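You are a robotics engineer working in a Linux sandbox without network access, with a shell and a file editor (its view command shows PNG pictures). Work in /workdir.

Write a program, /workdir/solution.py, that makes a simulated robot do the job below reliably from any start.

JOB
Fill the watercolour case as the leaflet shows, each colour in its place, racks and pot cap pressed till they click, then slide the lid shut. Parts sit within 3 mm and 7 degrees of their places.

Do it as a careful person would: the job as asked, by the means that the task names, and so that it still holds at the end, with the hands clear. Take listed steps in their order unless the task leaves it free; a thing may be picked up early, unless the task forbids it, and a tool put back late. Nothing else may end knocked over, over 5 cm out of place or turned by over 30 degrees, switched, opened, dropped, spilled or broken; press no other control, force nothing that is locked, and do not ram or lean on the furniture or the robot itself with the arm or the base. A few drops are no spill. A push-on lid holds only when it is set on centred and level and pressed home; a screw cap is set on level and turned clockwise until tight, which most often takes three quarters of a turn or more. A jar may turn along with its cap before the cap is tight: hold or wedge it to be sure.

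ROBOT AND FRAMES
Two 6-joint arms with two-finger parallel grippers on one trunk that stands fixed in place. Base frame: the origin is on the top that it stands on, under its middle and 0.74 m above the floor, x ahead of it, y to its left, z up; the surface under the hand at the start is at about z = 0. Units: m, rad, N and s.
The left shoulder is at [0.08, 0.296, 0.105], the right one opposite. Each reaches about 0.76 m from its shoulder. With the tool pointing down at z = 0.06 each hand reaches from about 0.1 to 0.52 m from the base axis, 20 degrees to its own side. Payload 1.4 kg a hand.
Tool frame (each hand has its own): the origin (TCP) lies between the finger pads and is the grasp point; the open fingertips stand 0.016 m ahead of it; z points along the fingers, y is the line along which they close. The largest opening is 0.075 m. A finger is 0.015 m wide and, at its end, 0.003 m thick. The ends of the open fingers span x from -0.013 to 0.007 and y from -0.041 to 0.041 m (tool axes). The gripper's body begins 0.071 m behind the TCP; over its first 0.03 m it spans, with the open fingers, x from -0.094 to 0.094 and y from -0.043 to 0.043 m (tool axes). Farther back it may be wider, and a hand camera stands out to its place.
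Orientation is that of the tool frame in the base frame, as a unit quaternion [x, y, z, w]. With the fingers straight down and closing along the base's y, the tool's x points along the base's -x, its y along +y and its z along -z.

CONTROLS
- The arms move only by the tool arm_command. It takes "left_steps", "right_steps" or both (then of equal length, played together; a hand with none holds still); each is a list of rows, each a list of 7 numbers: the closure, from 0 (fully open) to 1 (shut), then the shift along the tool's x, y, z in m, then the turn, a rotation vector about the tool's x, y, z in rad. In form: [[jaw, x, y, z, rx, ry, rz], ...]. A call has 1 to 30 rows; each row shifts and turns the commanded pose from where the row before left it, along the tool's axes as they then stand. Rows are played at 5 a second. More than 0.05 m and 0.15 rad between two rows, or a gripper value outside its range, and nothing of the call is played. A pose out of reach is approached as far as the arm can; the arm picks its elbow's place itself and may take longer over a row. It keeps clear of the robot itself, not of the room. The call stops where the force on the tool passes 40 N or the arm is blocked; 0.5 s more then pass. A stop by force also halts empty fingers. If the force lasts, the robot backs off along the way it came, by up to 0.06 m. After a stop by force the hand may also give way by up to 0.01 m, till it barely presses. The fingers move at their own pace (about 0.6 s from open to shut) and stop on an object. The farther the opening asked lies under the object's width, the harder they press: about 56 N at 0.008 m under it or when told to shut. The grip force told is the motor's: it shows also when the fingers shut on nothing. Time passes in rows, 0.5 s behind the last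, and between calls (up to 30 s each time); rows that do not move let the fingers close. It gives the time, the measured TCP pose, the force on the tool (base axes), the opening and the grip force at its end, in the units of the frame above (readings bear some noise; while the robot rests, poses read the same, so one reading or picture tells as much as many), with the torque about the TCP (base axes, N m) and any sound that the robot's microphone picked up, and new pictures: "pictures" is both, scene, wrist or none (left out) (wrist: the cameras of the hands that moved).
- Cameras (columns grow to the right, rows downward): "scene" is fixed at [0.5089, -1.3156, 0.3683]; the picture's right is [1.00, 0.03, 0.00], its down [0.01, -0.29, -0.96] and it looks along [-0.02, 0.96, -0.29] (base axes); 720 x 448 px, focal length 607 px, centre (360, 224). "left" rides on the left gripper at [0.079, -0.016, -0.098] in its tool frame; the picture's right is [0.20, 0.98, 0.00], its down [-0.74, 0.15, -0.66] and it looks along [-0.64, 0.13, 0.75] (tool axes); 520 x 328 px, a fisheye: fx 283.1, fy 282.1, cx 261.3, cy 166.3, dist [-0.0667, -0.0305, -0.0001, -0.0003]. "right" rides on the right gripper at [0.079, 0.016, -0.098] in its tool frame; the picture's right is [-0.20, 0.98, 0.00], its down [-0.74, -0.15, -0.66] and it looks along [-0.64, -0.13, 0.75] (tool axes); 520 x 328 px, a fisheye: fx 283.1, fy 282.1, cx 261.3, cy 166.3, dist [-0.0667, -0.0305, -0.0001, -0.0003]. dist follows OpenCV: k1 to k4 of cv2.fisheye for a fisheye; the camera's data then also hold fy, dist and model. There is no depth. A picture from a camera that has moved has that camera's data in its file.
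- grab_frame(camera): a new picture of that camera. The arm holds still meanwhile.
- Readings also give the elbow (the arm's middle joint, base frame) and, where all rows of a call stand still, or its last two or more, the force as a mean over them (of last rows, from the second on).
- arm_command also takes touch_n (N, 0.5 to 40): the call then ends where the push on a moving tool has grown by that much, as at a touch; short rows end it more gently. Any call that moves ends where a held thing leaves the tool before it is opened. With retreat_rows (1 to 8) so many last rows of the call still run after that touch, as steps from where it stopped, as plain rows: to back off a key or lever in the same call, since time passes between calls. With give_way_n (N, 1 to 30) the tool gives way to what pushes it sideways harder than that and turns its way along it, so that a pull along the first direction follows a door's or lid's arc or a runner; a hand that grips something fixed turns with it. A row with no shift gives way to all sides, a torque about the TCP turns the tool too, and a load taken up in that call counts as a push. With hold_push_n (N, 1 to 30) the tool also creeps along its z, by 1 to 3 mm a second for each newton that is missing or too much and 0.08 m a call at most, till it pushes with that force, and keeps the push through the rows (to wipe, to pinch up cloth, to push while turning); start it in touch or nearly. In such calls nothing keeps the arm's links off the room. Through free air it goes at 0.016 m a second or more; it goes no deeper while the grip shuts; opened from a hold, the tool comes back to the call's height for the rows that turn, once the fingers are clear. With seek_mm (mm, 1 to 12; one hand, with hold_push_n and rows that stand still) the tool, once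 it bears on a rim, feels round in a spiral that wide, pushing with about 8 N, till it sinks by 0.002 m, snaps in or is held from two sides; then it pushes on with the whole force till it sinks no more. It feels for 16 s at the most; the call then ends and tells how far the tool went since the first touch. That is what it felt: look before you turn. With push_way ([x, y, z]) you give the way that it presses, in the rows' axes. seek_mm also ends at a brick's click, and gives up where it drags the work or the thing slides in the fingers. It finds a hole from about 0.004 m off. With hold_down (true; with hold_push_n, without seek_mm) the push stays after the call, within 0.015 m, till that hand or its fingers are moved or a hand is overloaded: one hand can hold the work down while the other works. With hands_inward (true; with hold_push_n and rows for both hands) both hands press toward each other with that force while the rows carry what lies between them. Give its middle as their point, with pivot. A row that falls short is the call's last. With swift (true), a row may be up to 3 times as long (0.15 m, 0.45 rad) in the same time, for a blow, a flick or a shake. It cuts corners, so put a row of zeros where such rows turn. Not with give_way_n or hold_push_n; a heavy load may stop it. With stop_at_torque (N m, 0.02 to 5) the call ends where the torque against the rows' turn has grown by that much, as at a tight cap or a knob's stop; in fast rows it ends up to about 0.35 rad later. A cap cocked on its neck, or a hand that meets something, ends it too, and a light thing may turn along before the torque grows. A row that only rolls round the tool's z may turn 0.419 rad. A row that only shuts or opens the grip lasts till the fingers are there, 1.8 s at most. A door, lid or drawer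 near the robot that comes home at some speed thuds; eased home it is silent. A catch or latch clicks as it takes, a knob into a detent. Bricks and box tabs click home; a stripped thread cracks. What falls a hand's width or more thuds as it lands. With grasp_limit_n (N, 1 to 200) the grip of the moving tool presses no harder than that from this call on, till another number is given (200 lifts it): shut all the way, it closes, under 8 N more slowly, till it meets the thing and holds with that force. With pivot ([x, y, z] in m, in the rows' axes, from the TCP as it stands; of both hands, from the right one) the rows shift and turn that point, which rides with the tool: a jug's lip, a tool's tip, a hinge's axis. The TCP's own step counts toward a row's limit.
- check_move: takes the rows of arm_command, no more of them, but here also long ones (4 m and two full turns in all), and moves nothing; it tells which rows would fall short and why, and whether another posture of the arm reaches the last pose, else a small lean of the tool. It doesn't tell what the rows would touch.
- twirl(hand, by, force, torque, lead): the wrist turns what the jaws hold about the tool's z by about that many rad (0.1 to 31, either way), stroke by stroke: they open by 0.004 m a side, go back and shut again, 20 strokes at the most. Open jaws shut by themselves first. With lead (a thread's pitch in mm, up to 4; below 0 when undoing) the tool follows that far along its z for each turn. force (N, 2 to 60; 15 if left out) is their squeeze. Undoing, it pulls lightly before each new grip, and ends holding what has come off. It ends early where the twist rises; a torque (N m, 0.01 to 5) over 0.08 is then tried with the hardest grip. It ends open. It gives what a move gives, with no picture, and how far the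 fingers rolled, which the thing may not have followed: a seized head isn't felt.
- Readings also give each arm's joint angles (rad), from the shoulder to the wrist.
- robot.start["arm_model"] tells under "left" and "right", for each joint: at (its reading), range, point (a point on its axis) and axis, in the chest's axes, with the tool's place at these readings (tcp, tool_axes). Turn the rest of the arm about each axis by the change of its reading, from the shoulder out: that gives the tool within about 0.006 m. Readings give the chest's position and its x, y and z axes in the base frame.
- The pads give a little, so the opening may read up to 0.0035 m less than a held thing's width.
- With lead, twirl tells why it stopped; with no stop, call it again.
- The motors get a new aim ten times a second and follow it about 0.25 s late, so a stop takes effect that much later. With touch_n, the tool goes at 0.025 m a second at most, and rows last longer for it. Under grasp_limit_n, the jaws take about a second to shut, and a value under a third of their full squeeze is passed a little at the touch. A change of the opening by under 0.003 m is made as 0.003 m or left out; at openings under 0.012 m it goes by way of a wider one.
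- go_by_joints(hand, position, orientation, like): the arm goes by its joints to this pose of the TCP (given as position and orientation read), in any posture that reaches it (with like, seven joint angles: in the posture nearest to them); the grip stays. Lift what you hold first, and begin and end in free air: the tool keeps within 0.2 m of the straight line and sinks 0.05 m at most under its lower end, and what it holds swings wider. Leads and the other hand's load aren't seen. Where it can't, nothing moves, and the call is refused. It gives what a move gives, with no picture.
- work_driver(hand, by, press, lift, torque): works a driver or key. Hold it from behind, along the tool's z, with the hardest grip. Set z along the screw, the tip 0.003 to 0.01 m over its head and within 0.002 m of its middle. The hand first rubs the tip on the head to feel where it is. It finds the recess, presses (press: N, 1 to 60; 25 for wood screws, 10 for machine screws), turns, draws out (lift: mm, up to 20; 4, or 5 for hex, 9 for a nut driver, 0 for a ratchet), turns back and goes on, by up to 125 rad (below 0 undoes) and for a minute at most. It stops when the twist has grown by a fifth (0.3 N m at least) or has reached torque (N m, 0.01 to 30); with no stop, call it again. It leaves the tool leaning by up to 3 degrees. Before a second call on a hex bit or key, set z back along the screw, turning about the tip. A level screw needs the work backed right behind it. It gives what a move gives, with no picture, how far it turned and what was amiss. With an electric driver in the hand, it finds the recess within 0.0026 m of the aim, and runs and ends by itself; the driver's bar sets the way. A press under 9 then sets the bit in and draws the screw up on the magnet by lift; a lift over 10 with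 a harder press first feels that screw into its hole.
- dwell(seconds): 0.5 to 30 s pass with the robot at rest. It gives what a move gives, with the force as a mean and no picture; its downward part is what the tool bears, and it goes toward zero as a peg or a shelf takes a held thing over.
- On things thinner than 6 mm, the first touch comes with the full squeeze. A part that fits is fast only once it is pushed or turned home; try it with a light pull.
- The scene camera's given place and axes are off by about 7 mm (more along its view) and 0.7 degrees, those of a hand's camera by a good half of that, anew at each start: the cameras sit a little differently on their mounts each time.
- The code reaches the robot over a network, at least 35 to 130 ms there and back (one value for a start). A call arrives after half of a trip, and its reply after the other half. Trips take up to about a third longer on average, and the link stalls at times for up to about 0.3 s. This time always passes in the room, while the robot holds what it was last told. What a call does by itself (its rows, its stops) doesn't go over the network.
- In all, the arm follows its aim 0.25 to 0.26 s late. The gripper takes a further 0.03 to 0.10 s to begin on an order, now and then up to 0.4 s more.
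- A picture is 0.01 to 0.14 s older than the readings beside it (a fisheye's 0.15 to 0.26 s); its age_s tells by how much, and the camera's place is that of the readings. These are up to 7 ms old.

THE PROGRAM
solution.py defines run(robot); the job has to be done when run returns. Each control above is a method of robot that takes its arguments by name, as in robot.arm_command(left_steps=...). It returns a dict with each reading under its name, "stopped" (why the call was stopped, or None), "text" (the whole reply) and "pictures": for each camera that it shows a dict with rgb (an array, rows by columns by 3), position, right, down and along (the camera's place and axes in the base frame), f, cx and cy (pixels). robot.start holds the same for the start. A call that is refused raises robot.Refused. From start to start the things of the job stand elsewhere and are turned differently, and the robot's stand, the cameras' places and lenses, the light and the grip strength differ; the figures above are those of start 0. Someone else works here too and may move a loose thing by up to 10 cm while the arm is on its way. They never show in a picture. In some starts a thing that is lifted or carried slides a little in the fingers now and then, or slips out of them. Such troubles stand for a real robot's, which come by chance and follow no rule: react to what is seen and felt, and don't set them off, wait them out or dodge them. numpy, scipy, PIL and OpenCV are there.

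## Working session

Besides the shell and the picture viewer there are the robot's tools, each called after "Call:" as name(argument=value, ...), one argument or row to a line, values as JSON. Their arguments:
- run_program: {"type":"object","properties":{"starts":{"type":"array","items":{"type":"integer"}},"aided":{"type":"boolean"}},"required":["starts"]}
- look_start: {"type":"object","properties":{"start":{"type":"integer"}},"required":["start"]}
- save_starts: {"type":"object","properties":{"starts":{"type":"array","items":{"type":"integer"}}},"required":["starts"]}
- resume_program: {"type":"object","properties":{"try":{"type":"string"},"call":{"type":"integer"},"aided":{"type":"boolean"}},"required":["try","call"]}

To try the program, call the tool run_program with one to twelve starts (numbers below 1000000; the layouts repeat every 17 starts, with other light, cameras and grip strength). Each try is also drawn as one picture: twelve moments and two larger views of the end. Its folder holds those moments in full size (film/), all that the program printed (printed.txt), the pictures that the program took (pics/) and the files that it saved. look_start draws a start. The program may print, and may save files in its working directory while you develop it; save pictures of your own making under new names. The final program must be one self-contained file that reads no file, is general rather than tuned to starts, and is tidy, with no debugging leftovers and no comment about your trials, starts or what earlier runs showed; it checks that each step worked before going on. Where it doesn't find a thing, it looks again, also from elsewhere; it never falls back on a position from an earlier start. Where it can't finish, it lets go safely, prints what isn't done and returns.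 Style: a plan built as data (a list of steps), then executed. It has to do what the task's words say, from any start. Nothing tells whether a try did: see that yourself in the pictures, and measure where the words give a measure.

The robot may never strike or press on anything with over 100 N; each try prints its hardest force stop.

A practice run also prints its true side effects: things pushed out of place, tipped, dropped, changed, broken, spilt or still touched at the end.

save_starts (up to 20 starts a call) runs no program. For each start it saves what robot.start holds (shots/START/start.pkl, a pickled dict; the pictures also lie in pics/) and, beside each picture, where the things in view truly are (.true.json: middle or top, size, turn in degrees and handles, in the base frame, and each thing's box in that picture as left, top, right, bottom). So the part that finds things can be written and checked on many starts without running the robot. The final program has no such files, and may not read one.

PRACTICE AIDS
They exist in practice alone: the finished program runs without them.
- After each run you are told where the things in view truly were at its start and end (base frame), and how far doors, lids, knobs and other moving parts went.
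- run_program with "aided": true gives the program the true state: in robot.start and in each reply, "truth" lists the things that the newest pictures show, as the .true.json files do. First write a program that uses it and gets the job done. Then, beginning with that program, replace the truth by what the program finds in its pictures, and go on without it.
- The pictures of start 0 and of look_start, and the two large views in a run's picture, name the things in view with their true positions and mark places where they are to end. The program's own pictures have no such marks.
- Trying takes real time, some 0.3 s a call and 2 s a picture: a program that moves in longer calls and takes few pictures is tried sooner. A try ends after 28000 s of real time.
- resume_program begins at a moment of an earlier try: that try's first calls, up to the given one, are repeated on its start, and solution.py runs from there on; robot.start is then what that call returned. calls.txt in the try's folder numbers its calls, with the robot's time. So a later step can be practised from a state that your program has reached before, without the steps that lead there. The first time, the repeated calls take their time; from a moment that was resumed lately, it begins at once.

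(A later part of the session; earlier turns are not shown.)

View /workdir/pics/a.png

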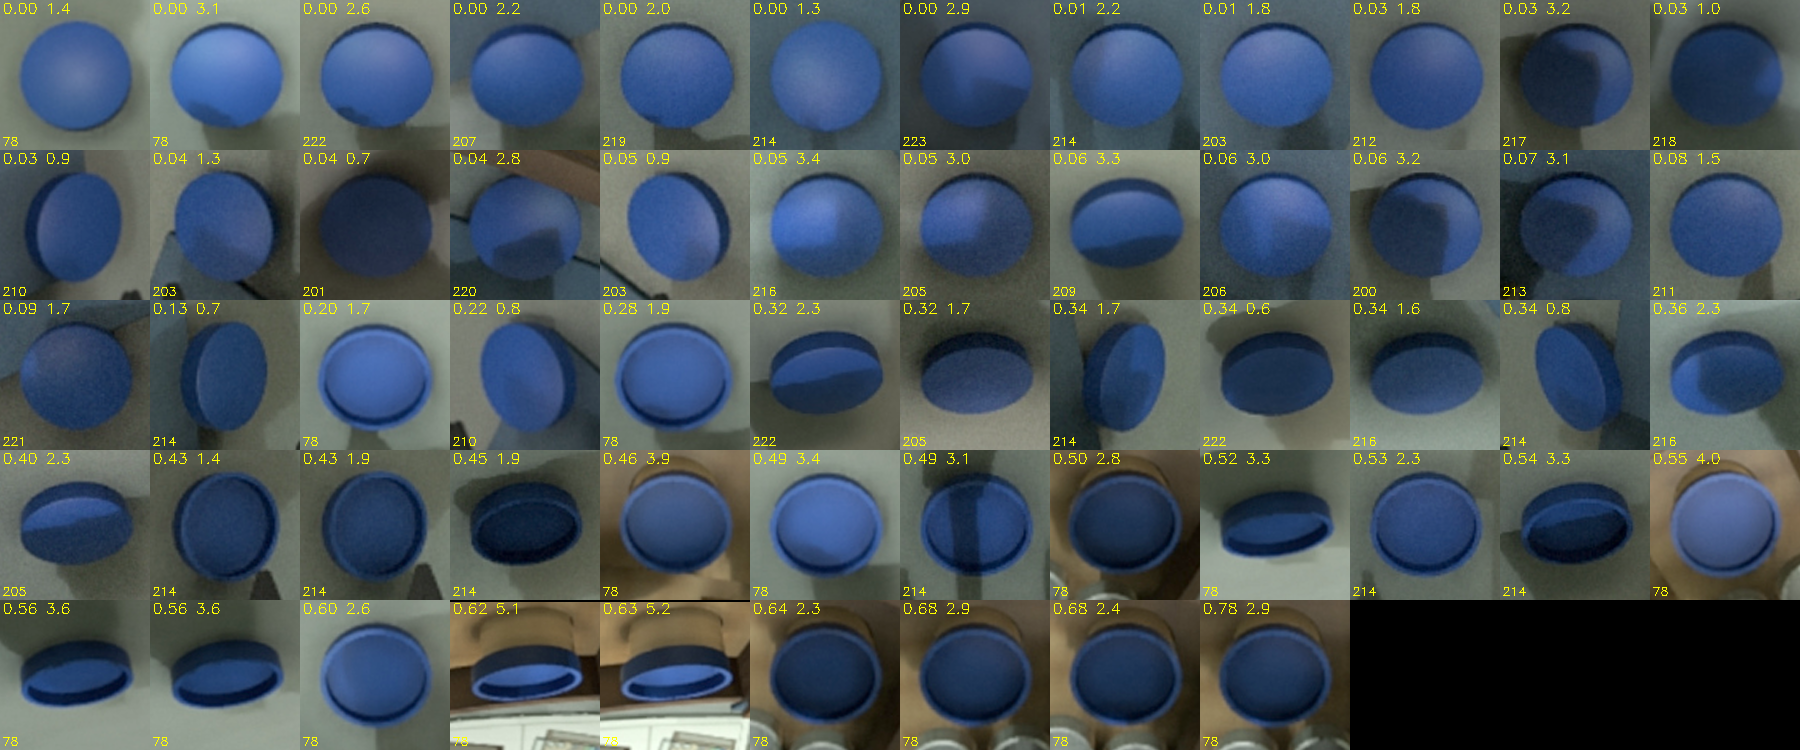

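```bash
cd /workdir && wc -l src/* && grep -n "way_up\|open_above\|def ring\|def mouth" src/*.py && cat t162.py t163.py
```

```text
   261 src/a_geometry.py
   437 src/b_vision.py
   144 src/c_scene.py
   259 src/d_arm.py
    85 src/e_calibration.py
   195 src/f_parts.py
   224 src/g_room.py
   113 src/h_survey.py
   156 src/i_find.py
   216 src/j_grasps.py
   173 src/j_slides.py
   508 src/k_handler.py
   438 src/l_worker.py
    52 src/m_plan.py
  3261 total
src/b_vision.py:121:def ring(radius, z, look, x=0.0, y=0.0, count=32):
src/i_find.py:138:        for way_up, leaning in [(k, False) for k in range(len(kinds[0].rests))] + [(0, True)]:
src/i_find.py:140:                rest, outside, inside = kind.rests[way_up], views, case_views
src/i_find.py:141:                if way_up:      # a part that has fallen over looks like any white corner
src/i_find.py:146:                    count = 90 if kind.round and way_up and room.mishaps else 2 * room.missing(kind) + 8
src/k_handler.py:20:def way_up(view, kind, T, hidden):
src/k_handler.py:24:    open_above = (T[2, 2] > 0) != (kind is CAP_KIND)
src/k_handler.py:25:    note("  mouth %.2f" % found.score, found.count, open_above)
src/k_handler.py:26:    return T @ kind.overturn if found.count > 24 and (found.score < 0.33 if open_above else found.score > 0.55) else T
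src/k_handler.py:204:            part.T = way_up(view, kind, part.T, room.behind_walls)
# gather the views in which a cap's mouth was tested
from dl import *
from lib import *
import glob,re
lib.note=lambda *a:None
out=[]
for D in sorted(glob.glob('runs/06[2-9]*')+glob.glob('runs/071*')):
    try: lines=open(D+'/notes.txt').read().split('\n')
    except Exception: continue
    cs=[int(l.split()[0]) for k,l in enumerate(lines) if ' mouth ' in l and 'spot cap' in lines[k-1]]
    if not cs: continue
    try: V,_=views_of(D[5:])
    except Exception: continue
    for c in cs:
        if c not in V: continue
        v=V[c];T=[p[1] for p in v.e['parts'] if p[0]=='cap'][0];T=T if T[2,2]>0 else T@CAP_KIND.overturn
        T=sweep(v,cap_wire,T,.016,0,.021);f=close_fit(v,CAP_KIND,cap_wire,T,np.diag([.003,.003,.004,.03,.03,.05])**2,(6,4,2.5))
        if f.score>.4: out.append((D[5:8]+D[14:],c,v.e,f.T))
pickle.dump(out,open('caps.pkl','wb'));print(len(out))
from dl import *
from lib import *
def mk(e):
    v=View(dict(rgb=cv2.imdecode(e['rgb'],1),f=e['focal'][0],fy=e['focal'][1],cx=e['centre'][0],cy=e['centre'][1],dist=e['dist'],position=e['T'][:3,3],right=e['T'][:3,0],down=e['T'][:3,1],along=e['T'][:3,2]))
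    v.balance(e['gain']);v.blocked=np.unpackbits(e['blocked'])[:v.blocked.size].reshape(v.blocked.shape)>0;return v
ims=[];rows=[]
for r,c,e,T in pickle.load(open('caps.pkl','rb')):
    v=mk(e);m=apply(T,CAP_KIND.middle);eye=apply(inv(T),v.eye)
    old=fit(v,lambda e,u:ring(18.5,9,BRIGHT)*(1,1,1,-1,-1,-1,1),T,[.0003]*3+[.005]*3,(2,)).score
    P=apply(T,ring(1,9,ANY)[:1,:3]*0+np.vstack([ring(q,9,ANY,count=24)[:,:3] for q in (4,8,11,14,15.5,17)]));px=v.project(P);t=sample(v.tone,px)[v.sees(px)].sum(1)/3
    spread=np.percentile(t,90)-np.percentile(t,8) if len(t)>30 else 0
    u=v.project(m[None])[0];sc=min(3,.021*0+60/(283*.021/norm(m-v.eye))*.9);im=canvas(v,sc,.8);x,y=(u*sc).astype(int);im=np.pad(im,((75,75),(75,75),(0,0)));im=im[y:y+150,x:x+150].copy()
    if im.shape[:2]!=(150,150): continue
    cv2.putText(im,'%.2f %.1f'%(old,spread),(2,13),0,.5,(0,255,255),1);cv2.putText(im,r[3:],(2,145),0,.4,(0,255,255),1);rows.append((old,im))
sheet([im for o,im in sorted(rows,key=lambda x:x[0])],12)
```

```bash
cd /workdir && cat src/k_handler.py
```

```text
# ---------------------------------------------------------------- handling things on the bench

GRIP_FORCES = {"pan": 56, "rack": 56, "well": 20, "pot": 20, "cap": 20, "brush": 25, "lid": 56, "case": 56, "board": 56}
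HELD_DOUBT = np.diag([0.001, 0.0007, 0.0005, 0.01, 0.015, 0.01]) ** 2
SLIP_DOUBT = np.diag([0.0025, 0.001, 0.004, 0.02, 0.15, 0.02]) ** 2
CASE_DOUBT = (0.003, 0.003, 0.003, 0.01, 0.01, 0.02)
NO_FORCE = np.zeros(3)


def close_fit(view, kind, wire, T, doubt, reaches, **options):
    """A fit in one close picture."""
    noise = depth_noise(view, kind, T)
    found = fit(view, wire, T, doubt + noise, reaches, paint_at(view, kind, T), **options)
    found.T = nudge(T, doubt @ np.linalg.solve(doubt + noise, between(T, found.T)))
    return found


def way_up(view, kind, T, hidden):
    """The pose of a hollow part that stands on one end, overturned if a picture shows that it is the other end."""
    mouth = ring(kind.mouth, 2 * kind.half[2] / MM, BRIGHT) * (1, 1, 1, -1, -1, -1, 1)
    found = fit(view, lambda eye, up: mouth, T if T[2, 2] > 0 else T @ kind.overturn, [0.0003] * 3 + [0.005] * 3, (2,), hidden=hidden)
    open_above = (T[2, 2] > 0) != (kind is CAP_KIND)
    note("  mouth %.2f" % found.score, found.count, open_above)
    return T @ kind.overturn if found.count > 24 and (found.score < 0.33 if open_above else found.score > 0.55) else T


class Handler:
    """Finds, takes, puts down and drags things, with one arm at a time while the other is parked."""

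    def __init__(self, robot):
        self.robot, self.arms = robot, [Arm(robot, "left"), Arm(robot, "right")]
        self.room, self.busy = None, self.arms[0]
        self.hands = []     # the arms that are near enough to the bench to be of use
        self.home = None    # where the board with the lid stood

    def use(self, arm):
        if self.busy is not arm:
            self.room.travel(self.busy, self.room.parked(self.busy))
            self.busy = arm

    def go(self, arm, tool):
        """Travel to a pose of the tool and take a picture there."""
        self.use(arm)
        self.room.travel(arm, arm.reach(tool[None])[0], still=2)
        return self.room.look(arm)

    def draw_back(self, arm):
        arm.glide(hover(arm.tool, 0.015), hover(arm.tool), still=2)
        return self.room.look(arm)

    def look_round(self, arm, point, views):
        """A picture of a point from another side than the views have it from; None if the arm has no such pose."""
        room = self.room
        tools = pose(point) @ rot_z(heading(point - arm.root)) @ SLANTS @ shift(z=-0.085)
        rays = unit(apply(tools, arm.mount[:3, 3]) - point)
        apart = np.min([np.full(len(rays), 0.5)] + [norm(rays - unit(view.eye - point)) for view in views], 0)
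        q = inverse(arm.root, tools)
        able = (arm.slack(q) > 0.05) & (rays[:, 2] > 0.6)
        able[able] = room.clearance(arm, q[able], arm.gap) > 0.012
        worths = apart + 0.8 * rays[:, 2] - 0.06 * np.abs(q - arm.q).max(1) - 0.4 * room.behind_walls(point + 0.15 * rays, point + 0.003 * UP)
        return self.go(arm, tools[able][worths[able].argmax()]) if able.any() else None

    def aligned(self, views):
        """Views of the case, shifted so that they agree on its place."""
        views = [copy(view) for view in views]
        for view, case in zip(views, [self.spot_case(view, 0.014) for view in views]):
            view.T = self.room.case.T @ inv(case) @ view.T
        return views

    def viewer(self, point):
        """The arm that is best placed to look at a point."""
        return min(self.hands, key=lambda arm: abs(norm(point - arm.root) - 0.3) - 0.15 * (arm is self.busy))

    def look_closely(self, points):
        """Views of each of some points from two sides."""
        views = []
        for point in points:
            arm, own = self.viewer(point), []
            for _ in range(2):
                own += filter(None, [self.look_round(arm, point, own)])
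            views += own
        return views

    def survey(self):
        """Find the bench with the scene camera, then all that is on it with the hands' cameras."""
        view = View(self.robot.grab_frame(camera="scene")["pictures"]["scene"])
        view.balance(grey_gain(view.rgb, ~view.blocked))
        view.blocked |= view.cover_balls(np.vstack([arm.balls() for arm in self.arms] + [MAST_BALLS]))
        for arm in self.arms:
            arm.sync()
        bench = find_bench(view)
        if bench is None:
            for arm in self.arms:
                arm.follow([moved(arm, arm.q, 0.06 * UP)])
            raise Trouble("the leaflet and the boards were not found")
        room = self.room = Room(self.arms, bench)
        points = bench_points(room)

        def away(arm):
            return norm(arm.root[:2] - apply(bench, (-0.25, 0, 0))[:2])

        main, second = sorted(self.arms, key=away)
        self.busy, hands = second, [main, second][:1 + (away(second) < 0.6)]
        self.use(main)
        views = scan(room, main, points, 5, (0, FULL_GAP, 0.03))
        if second in hands:
            self.use(second)
            own, others = (norm(points[:, :2] - arm.root[:2]) for arm in (second, main))
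            views += scan(room, second, points[own < np.clip(others + 0.15, 0.35, away(second) + 0.05)], 14, (0, FULL_GAP, 0.03))
        calibrate(room, views)
        find_parts(room, views, points)
        idle = room.other(self.busy)
        room.travel(idle, room.parked(idle))
        self.hands, self.home = hands, room.boards[1].T

    def search(self, middle=None):
        """Look anew at all that lies round a point, or on the whole table, and closely at what isn't clear."""
        room, views, case_views = self.room, [], []

        def within(points, radius):
            return norm(points[..., :2] - (points if middle is None else middle)[..., :2]) < radius

        points = bench_points(room, whole=True)
        points = points[within(points, 0.24)]
        reaches = np.array([norm(points[:, :2] - arm.root[:2]) - 0.12 * (arm is self.busy) for arm in self.hands])
        for arm in sorted(self.hands, key=lambda arm: arm is not self.busy):
            own = points[reaches.argmin(0) == self.hands.index(arm)]
            if len(own) > 8:
                self.use(arm)
                views += scan(room, arm, own, 3)
        if within(room.case.middle, 0.17):
            room.put_case(relocate(room, room.case, views))
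        for board in room.boards:
            if board.drags and within(board.middle, 0.17):
                board.T = relocate(room, board, views)
        if within(room.case.middle, 0.22):
            case_views = self.aligned(self.look_closely(apply(room.case.T, MM * np.array([[-60, 0, 25], [55, 0, 25]]))))
        held = [arm.held for arm in self.arms]
        known = [part for part in room.parts if part.seat is not None or part in held or not within(part.middle, 0.17)]
        room.lost += [part for part in room.parts if part not in known]
        room.parts = list(known)
        find_parts(room, views, points, case_views, 0.35)
        note("search", len(views), "views; found", [(p.colour or p.kind.name, round(p.score, 2)) for p in room.parts[len(known):]], len(room.parts))
        unclear = [part for part in room.parts[len(known):] if part.score < 0.65]
        room.lost = [part for part in room.lost if not part.among([other for other in room.parts if other not in unclear])]
        unclear += [part for part in room.lost if within(part.middle, 0.17) and not part.among(room.parts, False)][-3:]
        if unclear:
            views += self.look_closely([part.middle for part in unclear if not room.case.covers(part)])
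            room.parts = known
            find_parts(room, views, points, case_views)
            note("  again", [(p.colour or p.kind.name, round(p.score, 2)) for p in room.parts if p.seat is None], len(room.parts))

    def recover(self, everywhere):
        """After a trouble: get the hand clear, look anew round it or everywhere, and put down what it holds."""
        room, arm = self.room, self.busy
        if not self.hands:
            return
        if not arm.synced:
            arm.sync()
        part, middle = arm.held, arm.tool[:3, 3]
        room.mishaps.append(arm.tool)
        if part is not None and (part.seat is not None or arm.empty):
            arm.held = None
            room.parts = [other for other in room.parts if other is not part or part.seat is not None]
        if arm.held is None and arm.gap > arm.opening + (0.002 if arm.opening else 0.001):
            arm.grip(min(arm.gap + 0.01, FULL_GAP))
        way = room.way_out(arm, arm.q, np.clip(0.09 - middle[2], 0.01, 0.06))
        arm.follow([moved(arm, arm.q, share * way) for share in np.linspace(0.2, 1, 5)], 0.012)
        self.search(None if everywhere else middle)
        for arm in self.hands:
            if arm.held is not None:
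                self.put_away(arm)

    def spot(self, part, view, reach=0.01, height=0.0015):
        """Fit a thing that should lie at rest in a picture; height is the doubt in that."""
        kind, room = part.kind, self.room
        if part is room.case:
            return self.spot_case(view)
        if kind is not LID_KIND and room.behind_walls(apply(part.T, kind.rim), view.eye).mean() > 0.8:
            note("spot: hidden")
            return part.T
        view = view.without([apply(other.T, other.kind.corners) for other in room.parts
                             if other is not part and other.seat is not None and other.kind is PAN_KIND])
        size, height = kind.half.max(), max(height, 0.003 * ramp(unit(view.eye - part.middle)[2], 0.5, 0.2))
        T = sweep(view, kind.wire, part.T, reach, 0 if kind.round and part.T[2, 2] > 0.9 else reach / 3 / size / DEG, size)
        guesses = [T]
        for grow in (0.003, -0.003) * (reach > 0.005 and part.seat is None):
            rest = room.settled(kind, levelled(T), grow)
            if all(norm(between(guess, rest)[3:]) > 0.08 for guess in guesses):
                guesses.append(rest)
        fits = [close_fit(view, kind, kind.wire, guess, np.diag([0.003, 0.003, height, lean, lean, 0.05]) ** 2, (6, 4, 2.5),
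                          hidden=None if kind is LID_KIND else room.behind_walls)
                for guess in guesses for lean in [0.004 + 0.1 * norm(between(guess, levelled(guess))[3:])]]
        found = max(fits, key=lambda found: found.score + 0.03 * (found is fits[0]))
        note("spot", kind.name, part.colour, ["%.2f" % f.score for f in fits], between(part.T, found.T), "tilt %.0f" % (tilt_of(found.T) / DEG))
        if found.score < (0.22 if reach < 0.005 else 0.33 if kind is PAN_KIND and not room.case.covers(part) else 0.4):
            room.phantoms.append((kind, part.middle))
            raise Trouble(f"the {kind.name} is not where it was")
        if found.score > 0.33:
            part.T = found.T
        if kind.mouth and reach > 0.005 and abs(part.T[2, 2]) > 0.9 and unit(view.eye - part.middle)[2] > 0.6:
            part.T = way_up(view, kind, part.T, room.behind_walls)
        if kind is PAN_KIND and reach > 0.005 and part.T[2, 2] > 0.7 and (tone := top_tone(view, kind, part.T)) is not None:
            part.paints.append(tone)
            room.name_paints()
            likeliest = min(PAINTS, key=lambda name: unlike(tone, PAINTS[name]))
            note("  colour", part.colour, likeliest, "%.1f" % unlike(tone, PAINTS[likeliest]), tone)
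            if part.colour != likeliest and (part.colour is None or unlike(tone, PAINTS[part.colour]) > 15):
                room.phantoms.append((kind, part.middle))
                raise Trouble(f"the pan is not {part.colour}")
        return part.T

    def spot_held(self, arm, view):
        """Fit the held part in a picture; it counts as having slipped only if that fits clearly better."""
        kind, T, turn = arm.held.kind, view.tool @ arm.hold, both_parts(view.tool)
        wire = kind.wire if T[2, 3] > MM * CASE_HEIGHT else kind.upper_wire
        fits = [close_fit(view, kind, wire, T, turn @ doubt @ turn.T, reaches, hidden=self.room.behind_walls,
                          blocked=view.off_lens if kind is PAN_KIND else None)
                for doubt, reaches in ((HELD_DOUBT, (5, 3, 2)), (SLIP_DOUBT, (6, 4, 3, 2)), (SLIP_DOUBT, (20, 12, 8, 5, 3, 2)))]
        found = max(fits, key=lambda found: found.score + 0.06 * (found is fits[0]))
        note("held", ["%.2f" % f.score for f in fits], found.count, between(arm.hold, inv(view.tool) @ found.T), "gap %.1f" % (arm.gap / MM))
        if arm.empty:
            raise Trouble(f"the {kind.name} slipped out of the fingers")
        if found.score > 0.3:
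            arm.hold = inv(view.tool) @ found.T
        arm.held.T = view.tool @ arm.hold

    def spot_case(self, view, reach=0.01):
        """The case's pose as a picture has it, if that is within reach of the last one."""
        room = self.room
        racks = [part for part in room.parts if part.kind is RACK_KIND and part.seat is not None]
        view = view.without([apply(part.T, part.kind.corners) for part in room.parts
                             if part not in racks and (part.kind is not LID_KIND or part.seat is not None)])

        def wire(eye, up):
            tops = np.vstack([RACK_TOP[:0]] + [RACK_TOP + np.r_[rack.seat[:3, 3], 0, 0, 0, 0] for rack in racks])
            return np.vstack([case_wire(eye), tops[~behind(tops[:, :3], eye, CASE_WALLS)]])

        fits = [fit(view, wire, T, CASE_DOUBT, (6, 4, 2.5))
                for T in (room.case.T, sweep(view, wire, room.case.T, reach, 300 * reach, 0.1))]
        found = fits[fits[1].score > fits[0].score + 0.03]
        note("case %.2f n %d" % (found.score, found.count), between(room.case.T, found.T))
        if found.score < 0.45 or norm((found.T - room.case.T)[:2, 3]) > reach + 0.005:
            raise Trouble("the case is not where it was")
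        room.put_case(found.T)
        return found.T

    def feel(self, arm, part, grasp):
        """Touch the ground on both sides of a small part, which tells its height better than pictures; False if it can't."""
        room, tips = self.room, np.vstack([TIP + (0, side * (grasp.opening / 2 + 0.001), 0) for side in (1, -1)])
        if part.kind in LARGE_KINDS:
            return False

        def heights(tool):
            return np.array([(apply(tool, tips)[:, 2] - room.support(apply(tool, tips), grow)).min() for grow in (0.003, -0.003)])

        wanted, rest = part.T @ shift(y=-0.01 * grasp.by_rim) @ grasp.T, room.settled(part.kind, levelled(part.T))
        error = part.middle[2] - apply(rest, part.kind.middle)[2]
        if abs(error) > 0.012 or heights(wanted)[1] - error > 0.016:
            return False
        floor = shift(z=error - heights(wanted)[1]) @ wanted
        arm.glide(hover(wanted, 0.012), shift(z=0.006) @ floor, still=2)
        step = np.clip(14 * arm.give(UP), 0.003, 0.014)
        for depth in np.arange(step - 0.006, step + 0.0075, step):
            before = apply(arm.tool, PAD)[2]
            arm.glide(shift(z=-depth) @ floor, still=2)
            if before - apply(arm.tool, PAD)[2] < 0.7 * step:
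                break
        felt = min(heights(arm.tool), key=lambda height: abs(height - error))
        note("feel: seen %.1f felt" % (error / MM), heights(arm.tool) / MM, arm.force, "step %.0f depth %.0f" % (step / MM, depth / MM))
        if abs(felt - error) > 0.007 and abs(felt) > 0.004:
            return False
        ray = unit(part.middle - apply(hover(wanted), arm.mount[:3, 3]))
        way = ray * ray[2] + 0.12 * UP
        part.T = pose((felt - error) * way / way[2]) @ part.T
        return True

    def approach(self, part, move):
        """Bring the open hand over a thing and look at it; False if the move then turns out not to suit."""
        arm, room, colour = move.arm, self.room, part.colour
        equal = inv(part.T) @ move.start
        part.T, arm.opening = move.start, move.grasp.opening
        if part.seat is not None:
            part.seat = part.seat @ equal
        view = self.go(arm, hover(part.T @ move.grasp.T))
        if part.kind is not BOARD_KIND:
            self.spot(part, view, 0.016 if part.kind.round else 0.01, 0.004)
        if part.kind in LARGE_KINDS:
            return norm(between(move.start, part.T)[3:]) < 0.22
        rim = apply(room.case.T, CASE_RIM + MM * CASE_HEIGHT * UP)
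        if norm(rim - part.middle).min() < 0.1 and view.sees(view.project(rim)).mean() > 0.3:
            self.spot_case(view)
        seen = shift(z=apply(move.start, part.kind.middle)[2] - part.middle[2]) @ part.T
        gap = room.clearance(arm, arm.reach((seen @ move.grasp.T)[None]), arm.opening, None, room.boxes([part]))[0]
        if gap > -0.0015 and part.colour == colour and norm(between(move.start, seen)[3:]) < 0.22:
            return True
        note("replan gap %.1f" % (gap / MM), between(move.start, seen))
        part.T = seen
        return False

    def descend(self, part, move):
        """Lower the open fingers to a thing that they have approached, and look at it from there."""
        arm, grasp = move.arm, move.grasp
        felt = self.feel(arm, part, grasp)
        if not felt:
            arm.glide(hover(part.T @ grasp.T, 0.015), part.T @ grasp.T, still=2)
        if part.kind not in (CASE_KIND, BOARD_KIND, BRUSH_KIND):
            self.spot(part, self.room.look(arm), 0.01 if grasp.by_rim else 0.004, 0.0004 if felt else 0.0015)

    def seize(self, part, move):
        """Shut the fingers across a thing; gives its pose in the tool frame."""
        arm, grasp, kind = move.arm, move.grasp, part.kind
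        self.descend(part, move)
        wanted, allowed = part.T @ grasp.T, np.array([0.002, 0.003, 0.001]) * (3 if kind in LARGE_KINDS else 1.5 if kind.round else 1)
        for attempt in range(5):
            miss = np.abs(arm.miss(wanted))
            note("miss", arm.miss(wanted) / MM)
            if np.any(miss > allowed):
                arm.glide(*[hover(wanted, 0.01 + miss[2])] * int(attempt > 0 or miss[2] > 0.008), wanted, pace=0.008, still=2)
            if arm.settle(wanted, allowed * (1 + attempt / 3)):
                break
        else:
            raise Trouble(f"the hand did not get to the {kind.name}")
        arm.grip(0, grasp_limit_n=GRIP_FORCES[kind.name])
        miss = arm.miss(wanted)
        note("gap %.1f" % (arm.gap / MM), arm.reply[arm.name + "_grip_force"], miss / MM)
        if not -0.005 < arm.gap - grasp.width < 0.003:
            self.room.phantoms.append((kind, part.middle))
            arm.grip(max(grasp.opening, min(arm.gap + 0.01, FULL_GAP)))
            raise Trouble(f"the {kind.name} was not gripped")
        return pose(-miss * (1, 0, 1)) @ inv(grasp.shut)

    def pinch(self, part, move):
        """Hook a cup by its near rim, tip it till its wall lies along the fingers and shut them; gives its pose in the tool frame."""
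        arm, grasp, kind = move.arm, move.grasp, part.kind
        tall, tilt, end = 2 * kind.half[2], tilt_of(grasp.T @ DOWN), yaw_of(grasp.shut @ DOWN)
        self.descend(part, move)

        def tool(back, height):
            return part.T @ astride(kind, back, height, tilt, arm.opening, end)

        def creep(goal, way):
            """Slide the lower fingertip over the ground till it is so far back from where the wall was; gives how far it is."""
            for back in goal + way * np.arange(0, 0.01, 0.0015):
                arm.glide(tool(back, -0.003), pace=0.003, forces=(-1.2 * UP,), still=2)
                back = -arm.miss(tool(0, 0)) @ (tool(0, 0)[:3, :3].T @ part.T[:3, 1])
                note("creep %.1f %.1f" % (goal / MM, back / MM), arm.miss(tool(0, 0)) @ (tool(0, 0)[:3, :3].T @ part.T[:3, :3]) / MM, "gap %.1f" % (arm.gap / MM), truth(kind.name))
                if way * (goal - back) < 0.001:
                    break
            return back

        arm.glide(tool(0.005, 0.007), pace=0.006, still=2)
        arm.settle(tool(0.005, 0.007), (0.0012, 0.003, 0.003))
        arm.glide(tool(0.005, -0.002), pace=0.004, forces=(NO_FORCE, -UP))
        creep(0, -1)
        arm.opening = (tall - 0.003) * np.sin(tilt) + 0.0025
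        start = creep(-0.003, -1)
        creep(start + 0.3 * tall, 1)
        arm.opening -= 0.0035
        creep(start + 0.56 * tall, 1)
        arm.grip(0, grasp_limit_n=GRIP_FORCES[kind.name])
        note("pinch gap %.1f" % (arm.gap / MM), truth(kind.name))
        return inv(grasp.shut)

    def take(self, part, move):
        arm = move.arm
        arm.hold, arm.held, arm.grasp = (self.pinch if move.grasp.by_rim else self.seize)(part, move), part, move.grasp
        self.room.carried.append(part)
        arm.glide(hover(arm.tool), pace=0.02, still=2)
        if arm.empty:
            raise Trouble(f"the {part.kind.name} did not come along")

    def let_go(self, arm, opening):
        arm.push(NO_FORCE, still=1)
        arm.held.T, arm.held = arm.tool @ arm.hold, None
        arm.grip(opening)

    def put(self, part, move):
        arm, planned = move.arm, move.end @ inv(move.arm.hold)
        self.spot_held(arm, self.go(arm, hover(planned)))
        wanted = move.end @ inv(arm.hold)
        if self.room.clearance(arm, arm.reach(wanted[None]), arm.gap)[0] < -0.002:     # it has turned in the fingers
            points = apply(planned @ arm.hold, part.kind.rim)
            wanted = shift(z=max(0, (self.room.support(points, 0) - points[:, 2]).max())) @ planned
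        arm.glide(hover(wanted, 0.012), still=0)
        arm.glide(shift(z=0.002) @ wanted, pace=0.006, still=0)
        arm.glide(shift(z=-0.003) @ wanted, pace=0.003, forces=(NO_FORCE, -1.5 * UP))
        note("put", between(wanted, arm.tool))
        if part.kind is CAP_KIND and abs(move.end[2, 2]) < 0.5:
            self.roll_over(arm)
        self.let_go(arm, move.grasp.opening)
        part.T = self.room.settled(part.kind, levelled(part.T))
        self.spot(part, self.draw_back(arm), 0.014)

    def roll_over(self, arm):
        """Let a cap that stands on its edge turn in a light grip, till it is bound to fall on its open end."""
        cap = arm.tool @ arm.hold
        way = -unit(cap[:3, 2] * (1, 1, 0))
        arm.grip(0, grasp_limit_n=5)
        arm.glide(pose(0.018 * way - 0.004 * UP) @ arm.tool, pace=0.004, forces=(-3 * UP, 2 * way - 3 * UP), still=2)
        arm.hold = inv(arm.tool) @ pose(cap[:3, 3] + 0.017 * way)

    def put_away(self, arm):
        """Stand what an arm holds on a free place."""
        move = first_move(self.room, [arm], arm.held, None)
        if move is None:
            raise Trouble(f"there is no place to put the {arm.held.kind.name}")
        note("== put away", "tilt %.0f" % (tilt_of(move.end @ inv(arm.hold) @ DOWN) / DEG), "lean %.0f" % (tilt_of(move.end) / DEG))
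        self.put(arm.held, move)

    def slide(self, part, path, pull):
        """Take hold of the case, its lid or a board and slide it as far along a path as an arm can, against a friction of pull N."""
        move, path = farthest_move(self.room, self.hands, part, path)
        note("== slide", part.kind.name, move.arm.name, len(path))
        self.approach(part, move)
        arm, hold = move.arm, self.seize(part, move)
        tools = (path @ inv(path[0]) @ arm.tool @ hold if part.kind is LID_KIND else path) @ inv(hold)
        arm.glide(*tools[1:], forces=pull * unit(np.diff(apply(tools, PAD), axis=0) * (1, 1, 0)))
        note("slid", between(tools[-1], arm.tool), arm.force)
        arm.push(NO_FORCE, still=1)
        arm.grip(move.grasp.opening)
        return arm.tool @ hold

    def drag(self, drag):
        """Press the shut fingers on a thing and draw it along."""
        arm, part, room = drag.arm, drag.part, self.room
        tip, before = fingertip(drag.tool), part.T
        spot = apply(inv(before) @ drag.tool, tip)
        note("== drag", part.colour or part.kind.name, "gain %.1f" % drag.gain, spot / MM, drag.way / MM, "tilt %.0f" % (tilt_of(drag.tool @ DOWN) / DEG))
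        arm.opening, part.drags = 0, part.drags + 1
        self.spot(part, self.go(arm, hover(drag.tool)), height=0.004)
        touch = pose(apply(part.T, spot) - apply(before, spot)) @ drag.tool
        press = -(3 + 0.6 * part.kind.weight) * UP
        pull = press + 0.5 * (part.kind.weight - press[2]) * unit(drag.way)
        arm.glide(hover(touch, 0.012), shift(z=0.002) @ touch, pace=0.008, still=0)
        arm.glide(shift(z=-0.002) @ touch, pace=0.002, forces=(NO_FORCE, press), point=tip)
        start = apply(arm.tool, tip)
        note("touch", between(touch, arm.tool), arm.force)
        arm.glide(pose(drag.way - 0.002 * UP) @ touch, pace=0.008, forces=(pull,), point=tip)
        way = (apply(arm.tool, tip) - start) * (1, 1, 0)
        note("drawn", way / MM, between(pose(drag.way) @ touch, arm.tool), arm.force)
        arm.push(NO_FORCE, still=1)
        part.T = room.settled(part.kind, levelled(dragged(part, start, way)))
        self.spot(part, self.draw_back(arm), 0.018, 0.004)

    def make_room(self, for_board):
        """Drag the case by a wall to where the lid can be slid in, if need be out of the board's way; gives the arms that can do that."""
        room = self.room
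        toward = unit(min(((arm.root - self.home[:3, 3]) * (1, 1, 0) for arm in self.hands), key=norm))
        swept = [(pose(way * toward) @ self.home, *BOARD_KIND.boxes[0]) for way in (0, 0.1)]

        def cost_of(places):
            in_the_way = ramp(room.plan_gap(places, CASE_RIM, swept), 0.01, -0.03)
            return np.min([entry_costs(arm, places) for arm in self.hands], 0) + 8 * in_the_way * for_board

        def fitters(place, spare=0):
            arm = min(self.hands, key=lambda arm: entry_costs(arm, place))
            return [arm] if lid_fits(room, arm, place, spare) else []

        for _ in range(6):
            path = case_path(room, cost_of, fitters)
            if path is None:
                return fitters(room.case.T)
            room.put_case(self.slide(room.case, path, 5.5))
            self.spot_case(self.draw_back(self.busy))
        raise Trouble("the case would not go where it is wanted")

    def move_board(self, board, path):
        """Slide the lid's board by a brush rest, and look where it and the lid have got to."""
        board.drags += 1
        before, board.T = board.T, level(self.slide(board, path, 3.5))
        for part in self.room.parts:
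            if part.seat is None and Part(BOARD_KIND, before).covers(part):
                part.T = board.T @ inv(before) @ part.T
            elif part.seat is None and Part(BOARD_KIND, before).covers(part, 0.025):
                part.T = self.room.settled(part.kind, levelled(part.T))
        self.draw_back(self.busy)
        self.search(board.middle)
        note("BOARD", between(self.home, board.T))

    def bring_nearer(self, part):
        """Drag a part, or the board under or in front of it, to where it is easier to take; False if that can't be done."""
        room, board, kind = self.room, self.room.boards[1], part.kind

        def cost_of(poses):
            return remoteness(room, self.hands, kind, poses)

        def by_board():
            if board.drags > 2 or not board.covers(part, 0.04) or cost_of(part.T) < 2:
                return False
            if kind is not LID_KIND:
                self.make_room(True)
            path = board_path(room, board, lambda poses: cost_of(poses @ inv(board.T) @ part.T))
            if path is not None:
                self.move_board(board, path)
            return path is not None

        def by_fingertip():
            if part.drags > 4 or kind in (WELL_KIND, POT_KIND) and part.T[2, 2] > 0.7 or kind is BRUSH_KIND or room.case.covers(part):
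                return False
            drag = best_drag(room, self.hands, part, lambda poses: cost_of(poses) + 0.8 * uneven(room, kind, poses) * (kind is not LID_KIND))
            if drag is not None:
                self.drag(drag)
            return drag is not None

        return by_board() or by_fingertip() if kind is LID_KIND else by_fingertip() or by_board()
```

```bash
cd /workdir && sed -n 1,260p src/b_vision.py
```

```text
# ---------------------------------------------------------------- pictures

class View:
    """A picture, its lens, the camera's pose T and the pixels that show nothing of use."""

    def __init__(self, picture):
        self.rgb = np.asarray(picture["rgb"])
        self.focal = np.array([picture["f"], picture.get("fy", picture["f"])])
        self.centre = np.array([picture["cx"], picture["cy"]])
        self.dist = picture.get("dist")
        axes = np.array([picture["right"], picture["down"], picture["along"]]).T
        self.T = pose(picture["position"], Rotation.from_matrix(axes).as_matrix())
        rows, columns = np.indices(self.rgb.shape[:2])
        self.off_lens = np.zeros(self.rgb.shape[:2], bool)
        if self.dist is not None:
            self.off_lens = np.hypot(columns - self.centre[0], rows - self.centre[1]) > 0.88 * self.focal[0]
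        self.blocked = self.off_lens.copy()
        self.gain = np.ones(3, np.float32)
        self._tone = None

    @property
    def eye(self):
        return self.T[:3, 3]

    @property
    def tone(self):
        """The white-balanced picture on a square-root scale, on which grain is about even."""
        if self._tone is None:
            smooth = cv2.GaussianBlur(self.rgb.astype(np.float32), (0, 0), 0.6)
            self._tone = np.sqrt(smooth * self.gain + 4)
        return self._tone

    def balance(self, gain):
        self.gain, self._tone = np.float32(gain), None

    def project(self, points):
        local = (points - self.T[:3, 3]) @ self.T[:3, :3]
        if self.dist is None:
            return local[..., :2] / np.maximum(local[..., 2:], 1e-3) * self.focal + self.centre
        radius = np.hypot(local[..., 0], local[..., 1]) + 1e-12
        angle = np.arctan2(radius, local[..., 2])
        bent = np.minimum(angle, 1.2) ** 2
        bent = angle * np.polyval([*self.dist[::-1], 1], bent)
        return local[..., :2] * (bent / radius)[..., None] * self.focal + self.centre

    def sees(self, pixels, blocked=None):
        blocked = self.blocked if blocked is None else blocked
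        u, v = np.round(pixels[..., 0]).astype(int), np.round(pixels[..., 1]).astype(int)
        height, width = blocked.shape
        inside = (u > 1) & (u < width - 2) & (v > 1) & (v < height - 2)
        return inside & ~blocked[np.clip(v, 0, height - 1), np.clip(u, 0, width - 1)]

    def cover(self, hulls, margin=2):
        """The pixels covered by convex bodies, each given by its corners."""
        mask = np.zeros(self.blocked.shape, np.uint8)
        for corners in hulls:
            points = (corners[:, None] + np.linspace(0, 1, 5)[:, None, None, None]
                      * (corners[None] - corners[:, None])).reshape(-1, 3)
            points = points[unit(points - self.eye) @ self.T[:3, 2] > 0.2]
            if len(points) > 2:
                cv2.fillConvexPoly(mask, cv2.convexHull(np.int32(self.project(points) + 0.5)), 1)
        return cv2.dilate(mask, np.ones((2 * margin + 1,) * 2, np.uint8)) > 0

    def without(self, hulls):
        """The same view with these convex bodies in the way."""
        view = copy(self)
        view._tone, view.blocked = self.tone, self.blocked | self.cover(hulls, 1)
        return view

    def cover_balls(self, balls):
        mask = np.zeros(self.blocked.shape, np.uint8)
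        rays = balls[:, :3] - self.eye
        for ball, ray, pixel in zip(balls, rays, self.project(balls[:, :3])):
            if unit(ray) @ self.T[:3, 2] > 0.3:
                radius = int(1.1 * self.focal[0] * ball[3] / norm(ray)) + 2
                cv2.circle(mask, (int(pixel[0]), int(pixel[1])), radius, 1, -1)
        return mask > 0


def sample(image, pixels, how=cv2.INTER_LINEAR):
    grid = np.float32(pixels if pixels.ndim == 3 else pixels[None])
    values = cv2.remap(image, grid[..., 0], grid[..., 1], how, borderMode=cv2.BORDER_REPLICATE)
    return values if pixels.ndim == 3 else values[0]


def warmth(tone):
    """Log of red over blue: above zero on wood, below it on the boards."""
    return 2 * np.log(tone[..., 0] / tone[..., 2])


def likeness(tone, colour):
    """From 0 to 1, how much pixels look like a colour, lit or in shadow."""
    ratio = 2 * np.log(tone / colour)
    light, vivid = ratio.mean(-1), np.std(2 * np.log(colour))
    return np.exp(-ratio.var(-1) / (2 * (0.12 + 0.35 * vivid) ** 2) - light ** 2 / (2 * (0.55 + 2.5 * vivid + 0.5 * (light < 0)) ** 2))


# ---------------------------------------------------------------- wire models
# A wire is an array of rows (point, tangent, look). Seen from outside, the face that an edge
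# bounds lies to the left of its tangent, and the look tells how that face shows against the rest.

ANY, BRIGHT, DARK, LINE, PAINTED, ON_WHITE, WARM, COOL, BLUE = range(9)


def edge(a, b, look=ANY, step=4.0):
    """Samples along a straight edge given in mm."""
    a, b = np.array(a, float), np.array(b, float)
    count = max(2, int(round(norm(b - a) / step)))
    along = (np.arange(count)[:, None] + 0.5) / count
    return np.c_[MM * (a + along * (b - a)), np.tile(unit(b - a), (count, 1)), np.full(count, look)]


def loop(corners, look, step=4.0):
    return np.vstack([edge(a, b, look, step) for a, b in zip(corners, np.roll(corners, -1, 0))])


def rectangle(half_x, half_y, z, x=0.0, y=0.0):
    return np.array([[x + i * half_x, y + j * half_y, z] for i, j in ((1, -1), (1, 1), (-1, 1), (-1, -1))])


def ring(radius, z, look, x=0.0, y=0.0, count=32):
    c, s = np.cos(np.arange(count) * 2 * np.pi / count), np.sin(np.arange(count) * 2 * np.pi / count)
    return np.c_[MM * (x + radius * c), MM * (y + radius * s), np.full(count, MM * z), -s, c, 0 * c, np.full(count, look)]


def facing(wire, eye, slant=0.0):
    """Which samples of a level, anticlockwise outline lie on sides that the eye sees, at least at a slant."""
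    return (np.cross(wire[:, 3:6], UP) * unit(eye - wire[:, :3])).sum(1) > slant


def silhouette(half_x, half_y, low, high, eye, look, step):
    """The level edges that outline an upright box: low on the near sides, high on the far ones."""
    wire = loop(rectangle(half_x, half_y, high), look, step)
    wire[facing(wire, eye), 2] = MM * low
    return wire


def behind(points, eye, boxes):
    """Which points are hidden from the eye by any of the boxes (low, high; mm)."""
    way = eye - points
    way[np.abs(way) < 1e-9] = 1e-9
    hidden = np.zeros(len(points), bool)
    for low, high in boxes:
        a, b = (MM * (np.array(low) + 0.2) - points) / way, (MM * (np.array(high) - 0.2) - points) / way
        hidden |= np.minimum(np.maximum(a, b).min(1), 1) > np.maximum(np.minimum(a, b).max(1), 0)
    return hidden


def box_corners(low, high):
    return np.array([[x, y, z] for x in (low[0], high[0]) for y in (low[1], high[1]) for z in (low[2], high[2])])


# The case in mm: x runs to its open end, y to the row of warm colours.
CASE_LENGTH, CASE_WIDTH, CASE_HEIGHT = 128, 75, 51
INNER_LENGTH, INNER_WIDTH, SILL, FLOOR, DECK, DECK_EDGE = 120, 65, 41.6, 13, 18.4, 44
GROOVE = (42.7, 47.2)
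POT_SEAT, WELL_SEATS = (83, 27.8), ((64, -30.1), (102, -30.1))
RACK_SEATS = ((-41.7, 26), (-41.7, -26))
CASE_WALLS = [((-CASE_LENGTH, INNER_WIDTH, 0), (CASE_LENGTH, CASE_WIDTH, CASE_HEIGHT)),
              ((-CASE_LENGTH, -CASE_WIDTH, 0), (CASE_LENGTH, -INNER_WIDTH, CASE_HEIGHT)),
              ((-CASE_LENGTH, -CASE_WIDTH, 0), (-INNER_LENGTH, CASE_WIDTH, CASE_HEIGHT)),
              ((INNER_LENGTH, -CASE_WIDTH, 0), (CASE_LENGTH, CASE_WIDTH, SILL)),
              ((-CASE_LENGTH, -CASE_WIDTH, 0), (CASE_LENGTH, CASE_WIDTH, FLOOR)),
              ((DECK_EDGE, -CASE_WIDTH, 0), (CASE_LENGTH, CASE_WIDTH, DECK))]
BOARD_SIZE, BOARD_HEIGHT = (154, 129.5), 6
LEAFLET_WIDTH, LEAFLET_TOP = 211.5, (146, 266)


def case_outline(eye, up=UP):
    wire = silhouette(CASE_LENGTH, CASE_WIDTH, 0, CASE_HEIGHT, eye, WARM, 5)
    sill = (wire[:, 0] > MM * (CASE_LENGTH - 0.1)) & (np.abs(wire[:, 1]) < MM * INNER_WIDTH) & (wire[:, 2] > 0)
    wire[sill, 2] = MM * SILL
    return wire[~behind(wire[:, :3], eye, CASE_WALLS)]


def case_edges():
    a, b, top, x, y = CASE_LENGTH, CASE_WIDTH, CASE_HEIGHT, INNER_LENGTH, INNER_WIDTH
    lines = [((a, b, top), (-a, b, top)), ((-a, b, top), (-a, -b, top)), ((-a, -b, top), (a, -b, top)),
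             ((a, -y, SILL), (a, y, SILL)), ((x, -y, SILL), (x, y, SILL))]
    floor = [((DECK_EDGE, y, FLOOR), (-x, y, FLOOR)), ((-x, y, FLOOR), (-x, -y, FLOOR)),
             ((-x, -y, FLOOR), (DECK_EDGE, -y, FLOOR)), ((DECK_EDGE, -y, DECK), (x, -y, DECK)),
             ((x, -y, DECK), (x, y, DECK)), ((x, y, DECK), (DECK_EDGE, y, DECK))]
    return np.vstack([edge(*line) for line in lines] + [edge(*line, BRIGHT) for line in floor]
                     + [loop(rectangle(a, b, 0), DARK, 6)])


CASE_EDGES = case_edges()
CASE_MOUTH = loop(rectangle(INNER_LENGTH, INNER_WIDTH, CASE_HEIGHT)[::-1], ANY)
CASE_MOUTH = CASE_MOUTH[CASE_MOUTH[:, 0] < MM * (INNER_LENGTH - 0.1)]


def case_wire(eye, up=UP):
    seats = [ring(19.5, DECK, DARK, *POT_SEAT)] + [ring(16.5, DECK, DARK, *seat) for seat in WELL_SEATS]
    mouth = CASE_MOUTH.copy()
    inside = facing(mouth, eye)     # there the groove's lower edge shows better than the rim
    mouth[inside, 2], mouth[inside, 6] = MM * GROOVE[0], DARK
    wire = np.vstack([CASE_EDGES, mouth] + seats)
    return wire[~behind(wire[:, :3], eye, CASE_WALLS)]


def board_outline(eye, up=UP):
    return silhouette(*BOARD_SIZE, 0, BOARD_HEIGHT, eye, COOL, 6)


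def board_wire(eye, up=UP):
    wire = silhouette(*BOARD_SIZE, 0, BOARD_HEIGHT, eye, DARK, 5)
    wire[wire[:, 2] > 0, 6] = ANY
    return wire


def leaflet_corners():
    (back, top), half = LEAFLET_TOP, LEAFLET_WIDTH
    return np.array([[0, half, 0], [0, -half, 0], [back, -half, top], [back, half, top]], float)


def leaflet_wire(eye, up=UP):
    return loop(leaflet_corners(), BRIGHT, 8)


PAN_BODY, PAINT = (10, 15, 10.7), (9.5, 14.5, 13.3)


def pan_wire(eye, up=UP):
    """The paint's outline and the edges of the white body, whichever way up the pan lies."""
    wires, paint_shown = [], eye[2] > MM * PAINT[2] + 0.15 * norm(eye)
    if paint_shown:
        wires.append(silhouette(*PAINT[:2], PAN_BODY[2], PAINT[2], eye, PAINTED, 2.2))
        wires[0][facing(wires[0], eye, 0.25), 6] = ON_WHITE
    half = np.array(PAN_BODY) / (1, 1, 2)
    middle = half * UP
    shown = {(axis, sign): sign * (eye[axis] / MM - middle[axis]) > half[axis] + 0.06 * norm(eye) / MM
             for axis in range(3) for sign in (1, -1)}
    for (axis, sign), visible in shown.items():
        if not visible or (axis, sign) == (2, 1):
            continue
        normal, u = sign * np.eye(3)[axis], np.eye(3)[(axis + 1) % 3]
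        for out in (u, np.cross(normal, u), -u, -np.cross(normal, u)):
            other = (int(np.argmax(np.abs(out))), int(round(out.sum())))
            along, spot = np.cross(normal, out) * half, middle + (normal + out) * half
            if normal @ up > 0.7:
                wires.append(edge(spot - along, spot + along, BRIGHT, 2.2))
                if other == (2, 1) and not paint_shown:
                    spot = (normal + UP) * PAINT
                    wires.append(edge(spot - 0.9 * along, spot + 0.9 * along, ANY, 2.2))
            elif not shown[other] and other != (2, 1):
                wires.append(edge(spot - along, spot + along, ANY, 3))
    return np.vstack(wires)


RACK, CELL, CELL_PITCH, CELL_FLOOR = (61.5, 18.5, 10), (10.6, 15.6), 24, 2


def rack_top():
    cells = [loop(rectangle(*CELL, RACK[2], CELL_PITCH * i)[::-1], BRIGHT, 3.5) for i in range(-2, 3)]
    return np.vstack([loop(rectangle(*RACK), BRIGHT, 3)] + cells)


RACK_TOP = rack_top()
```

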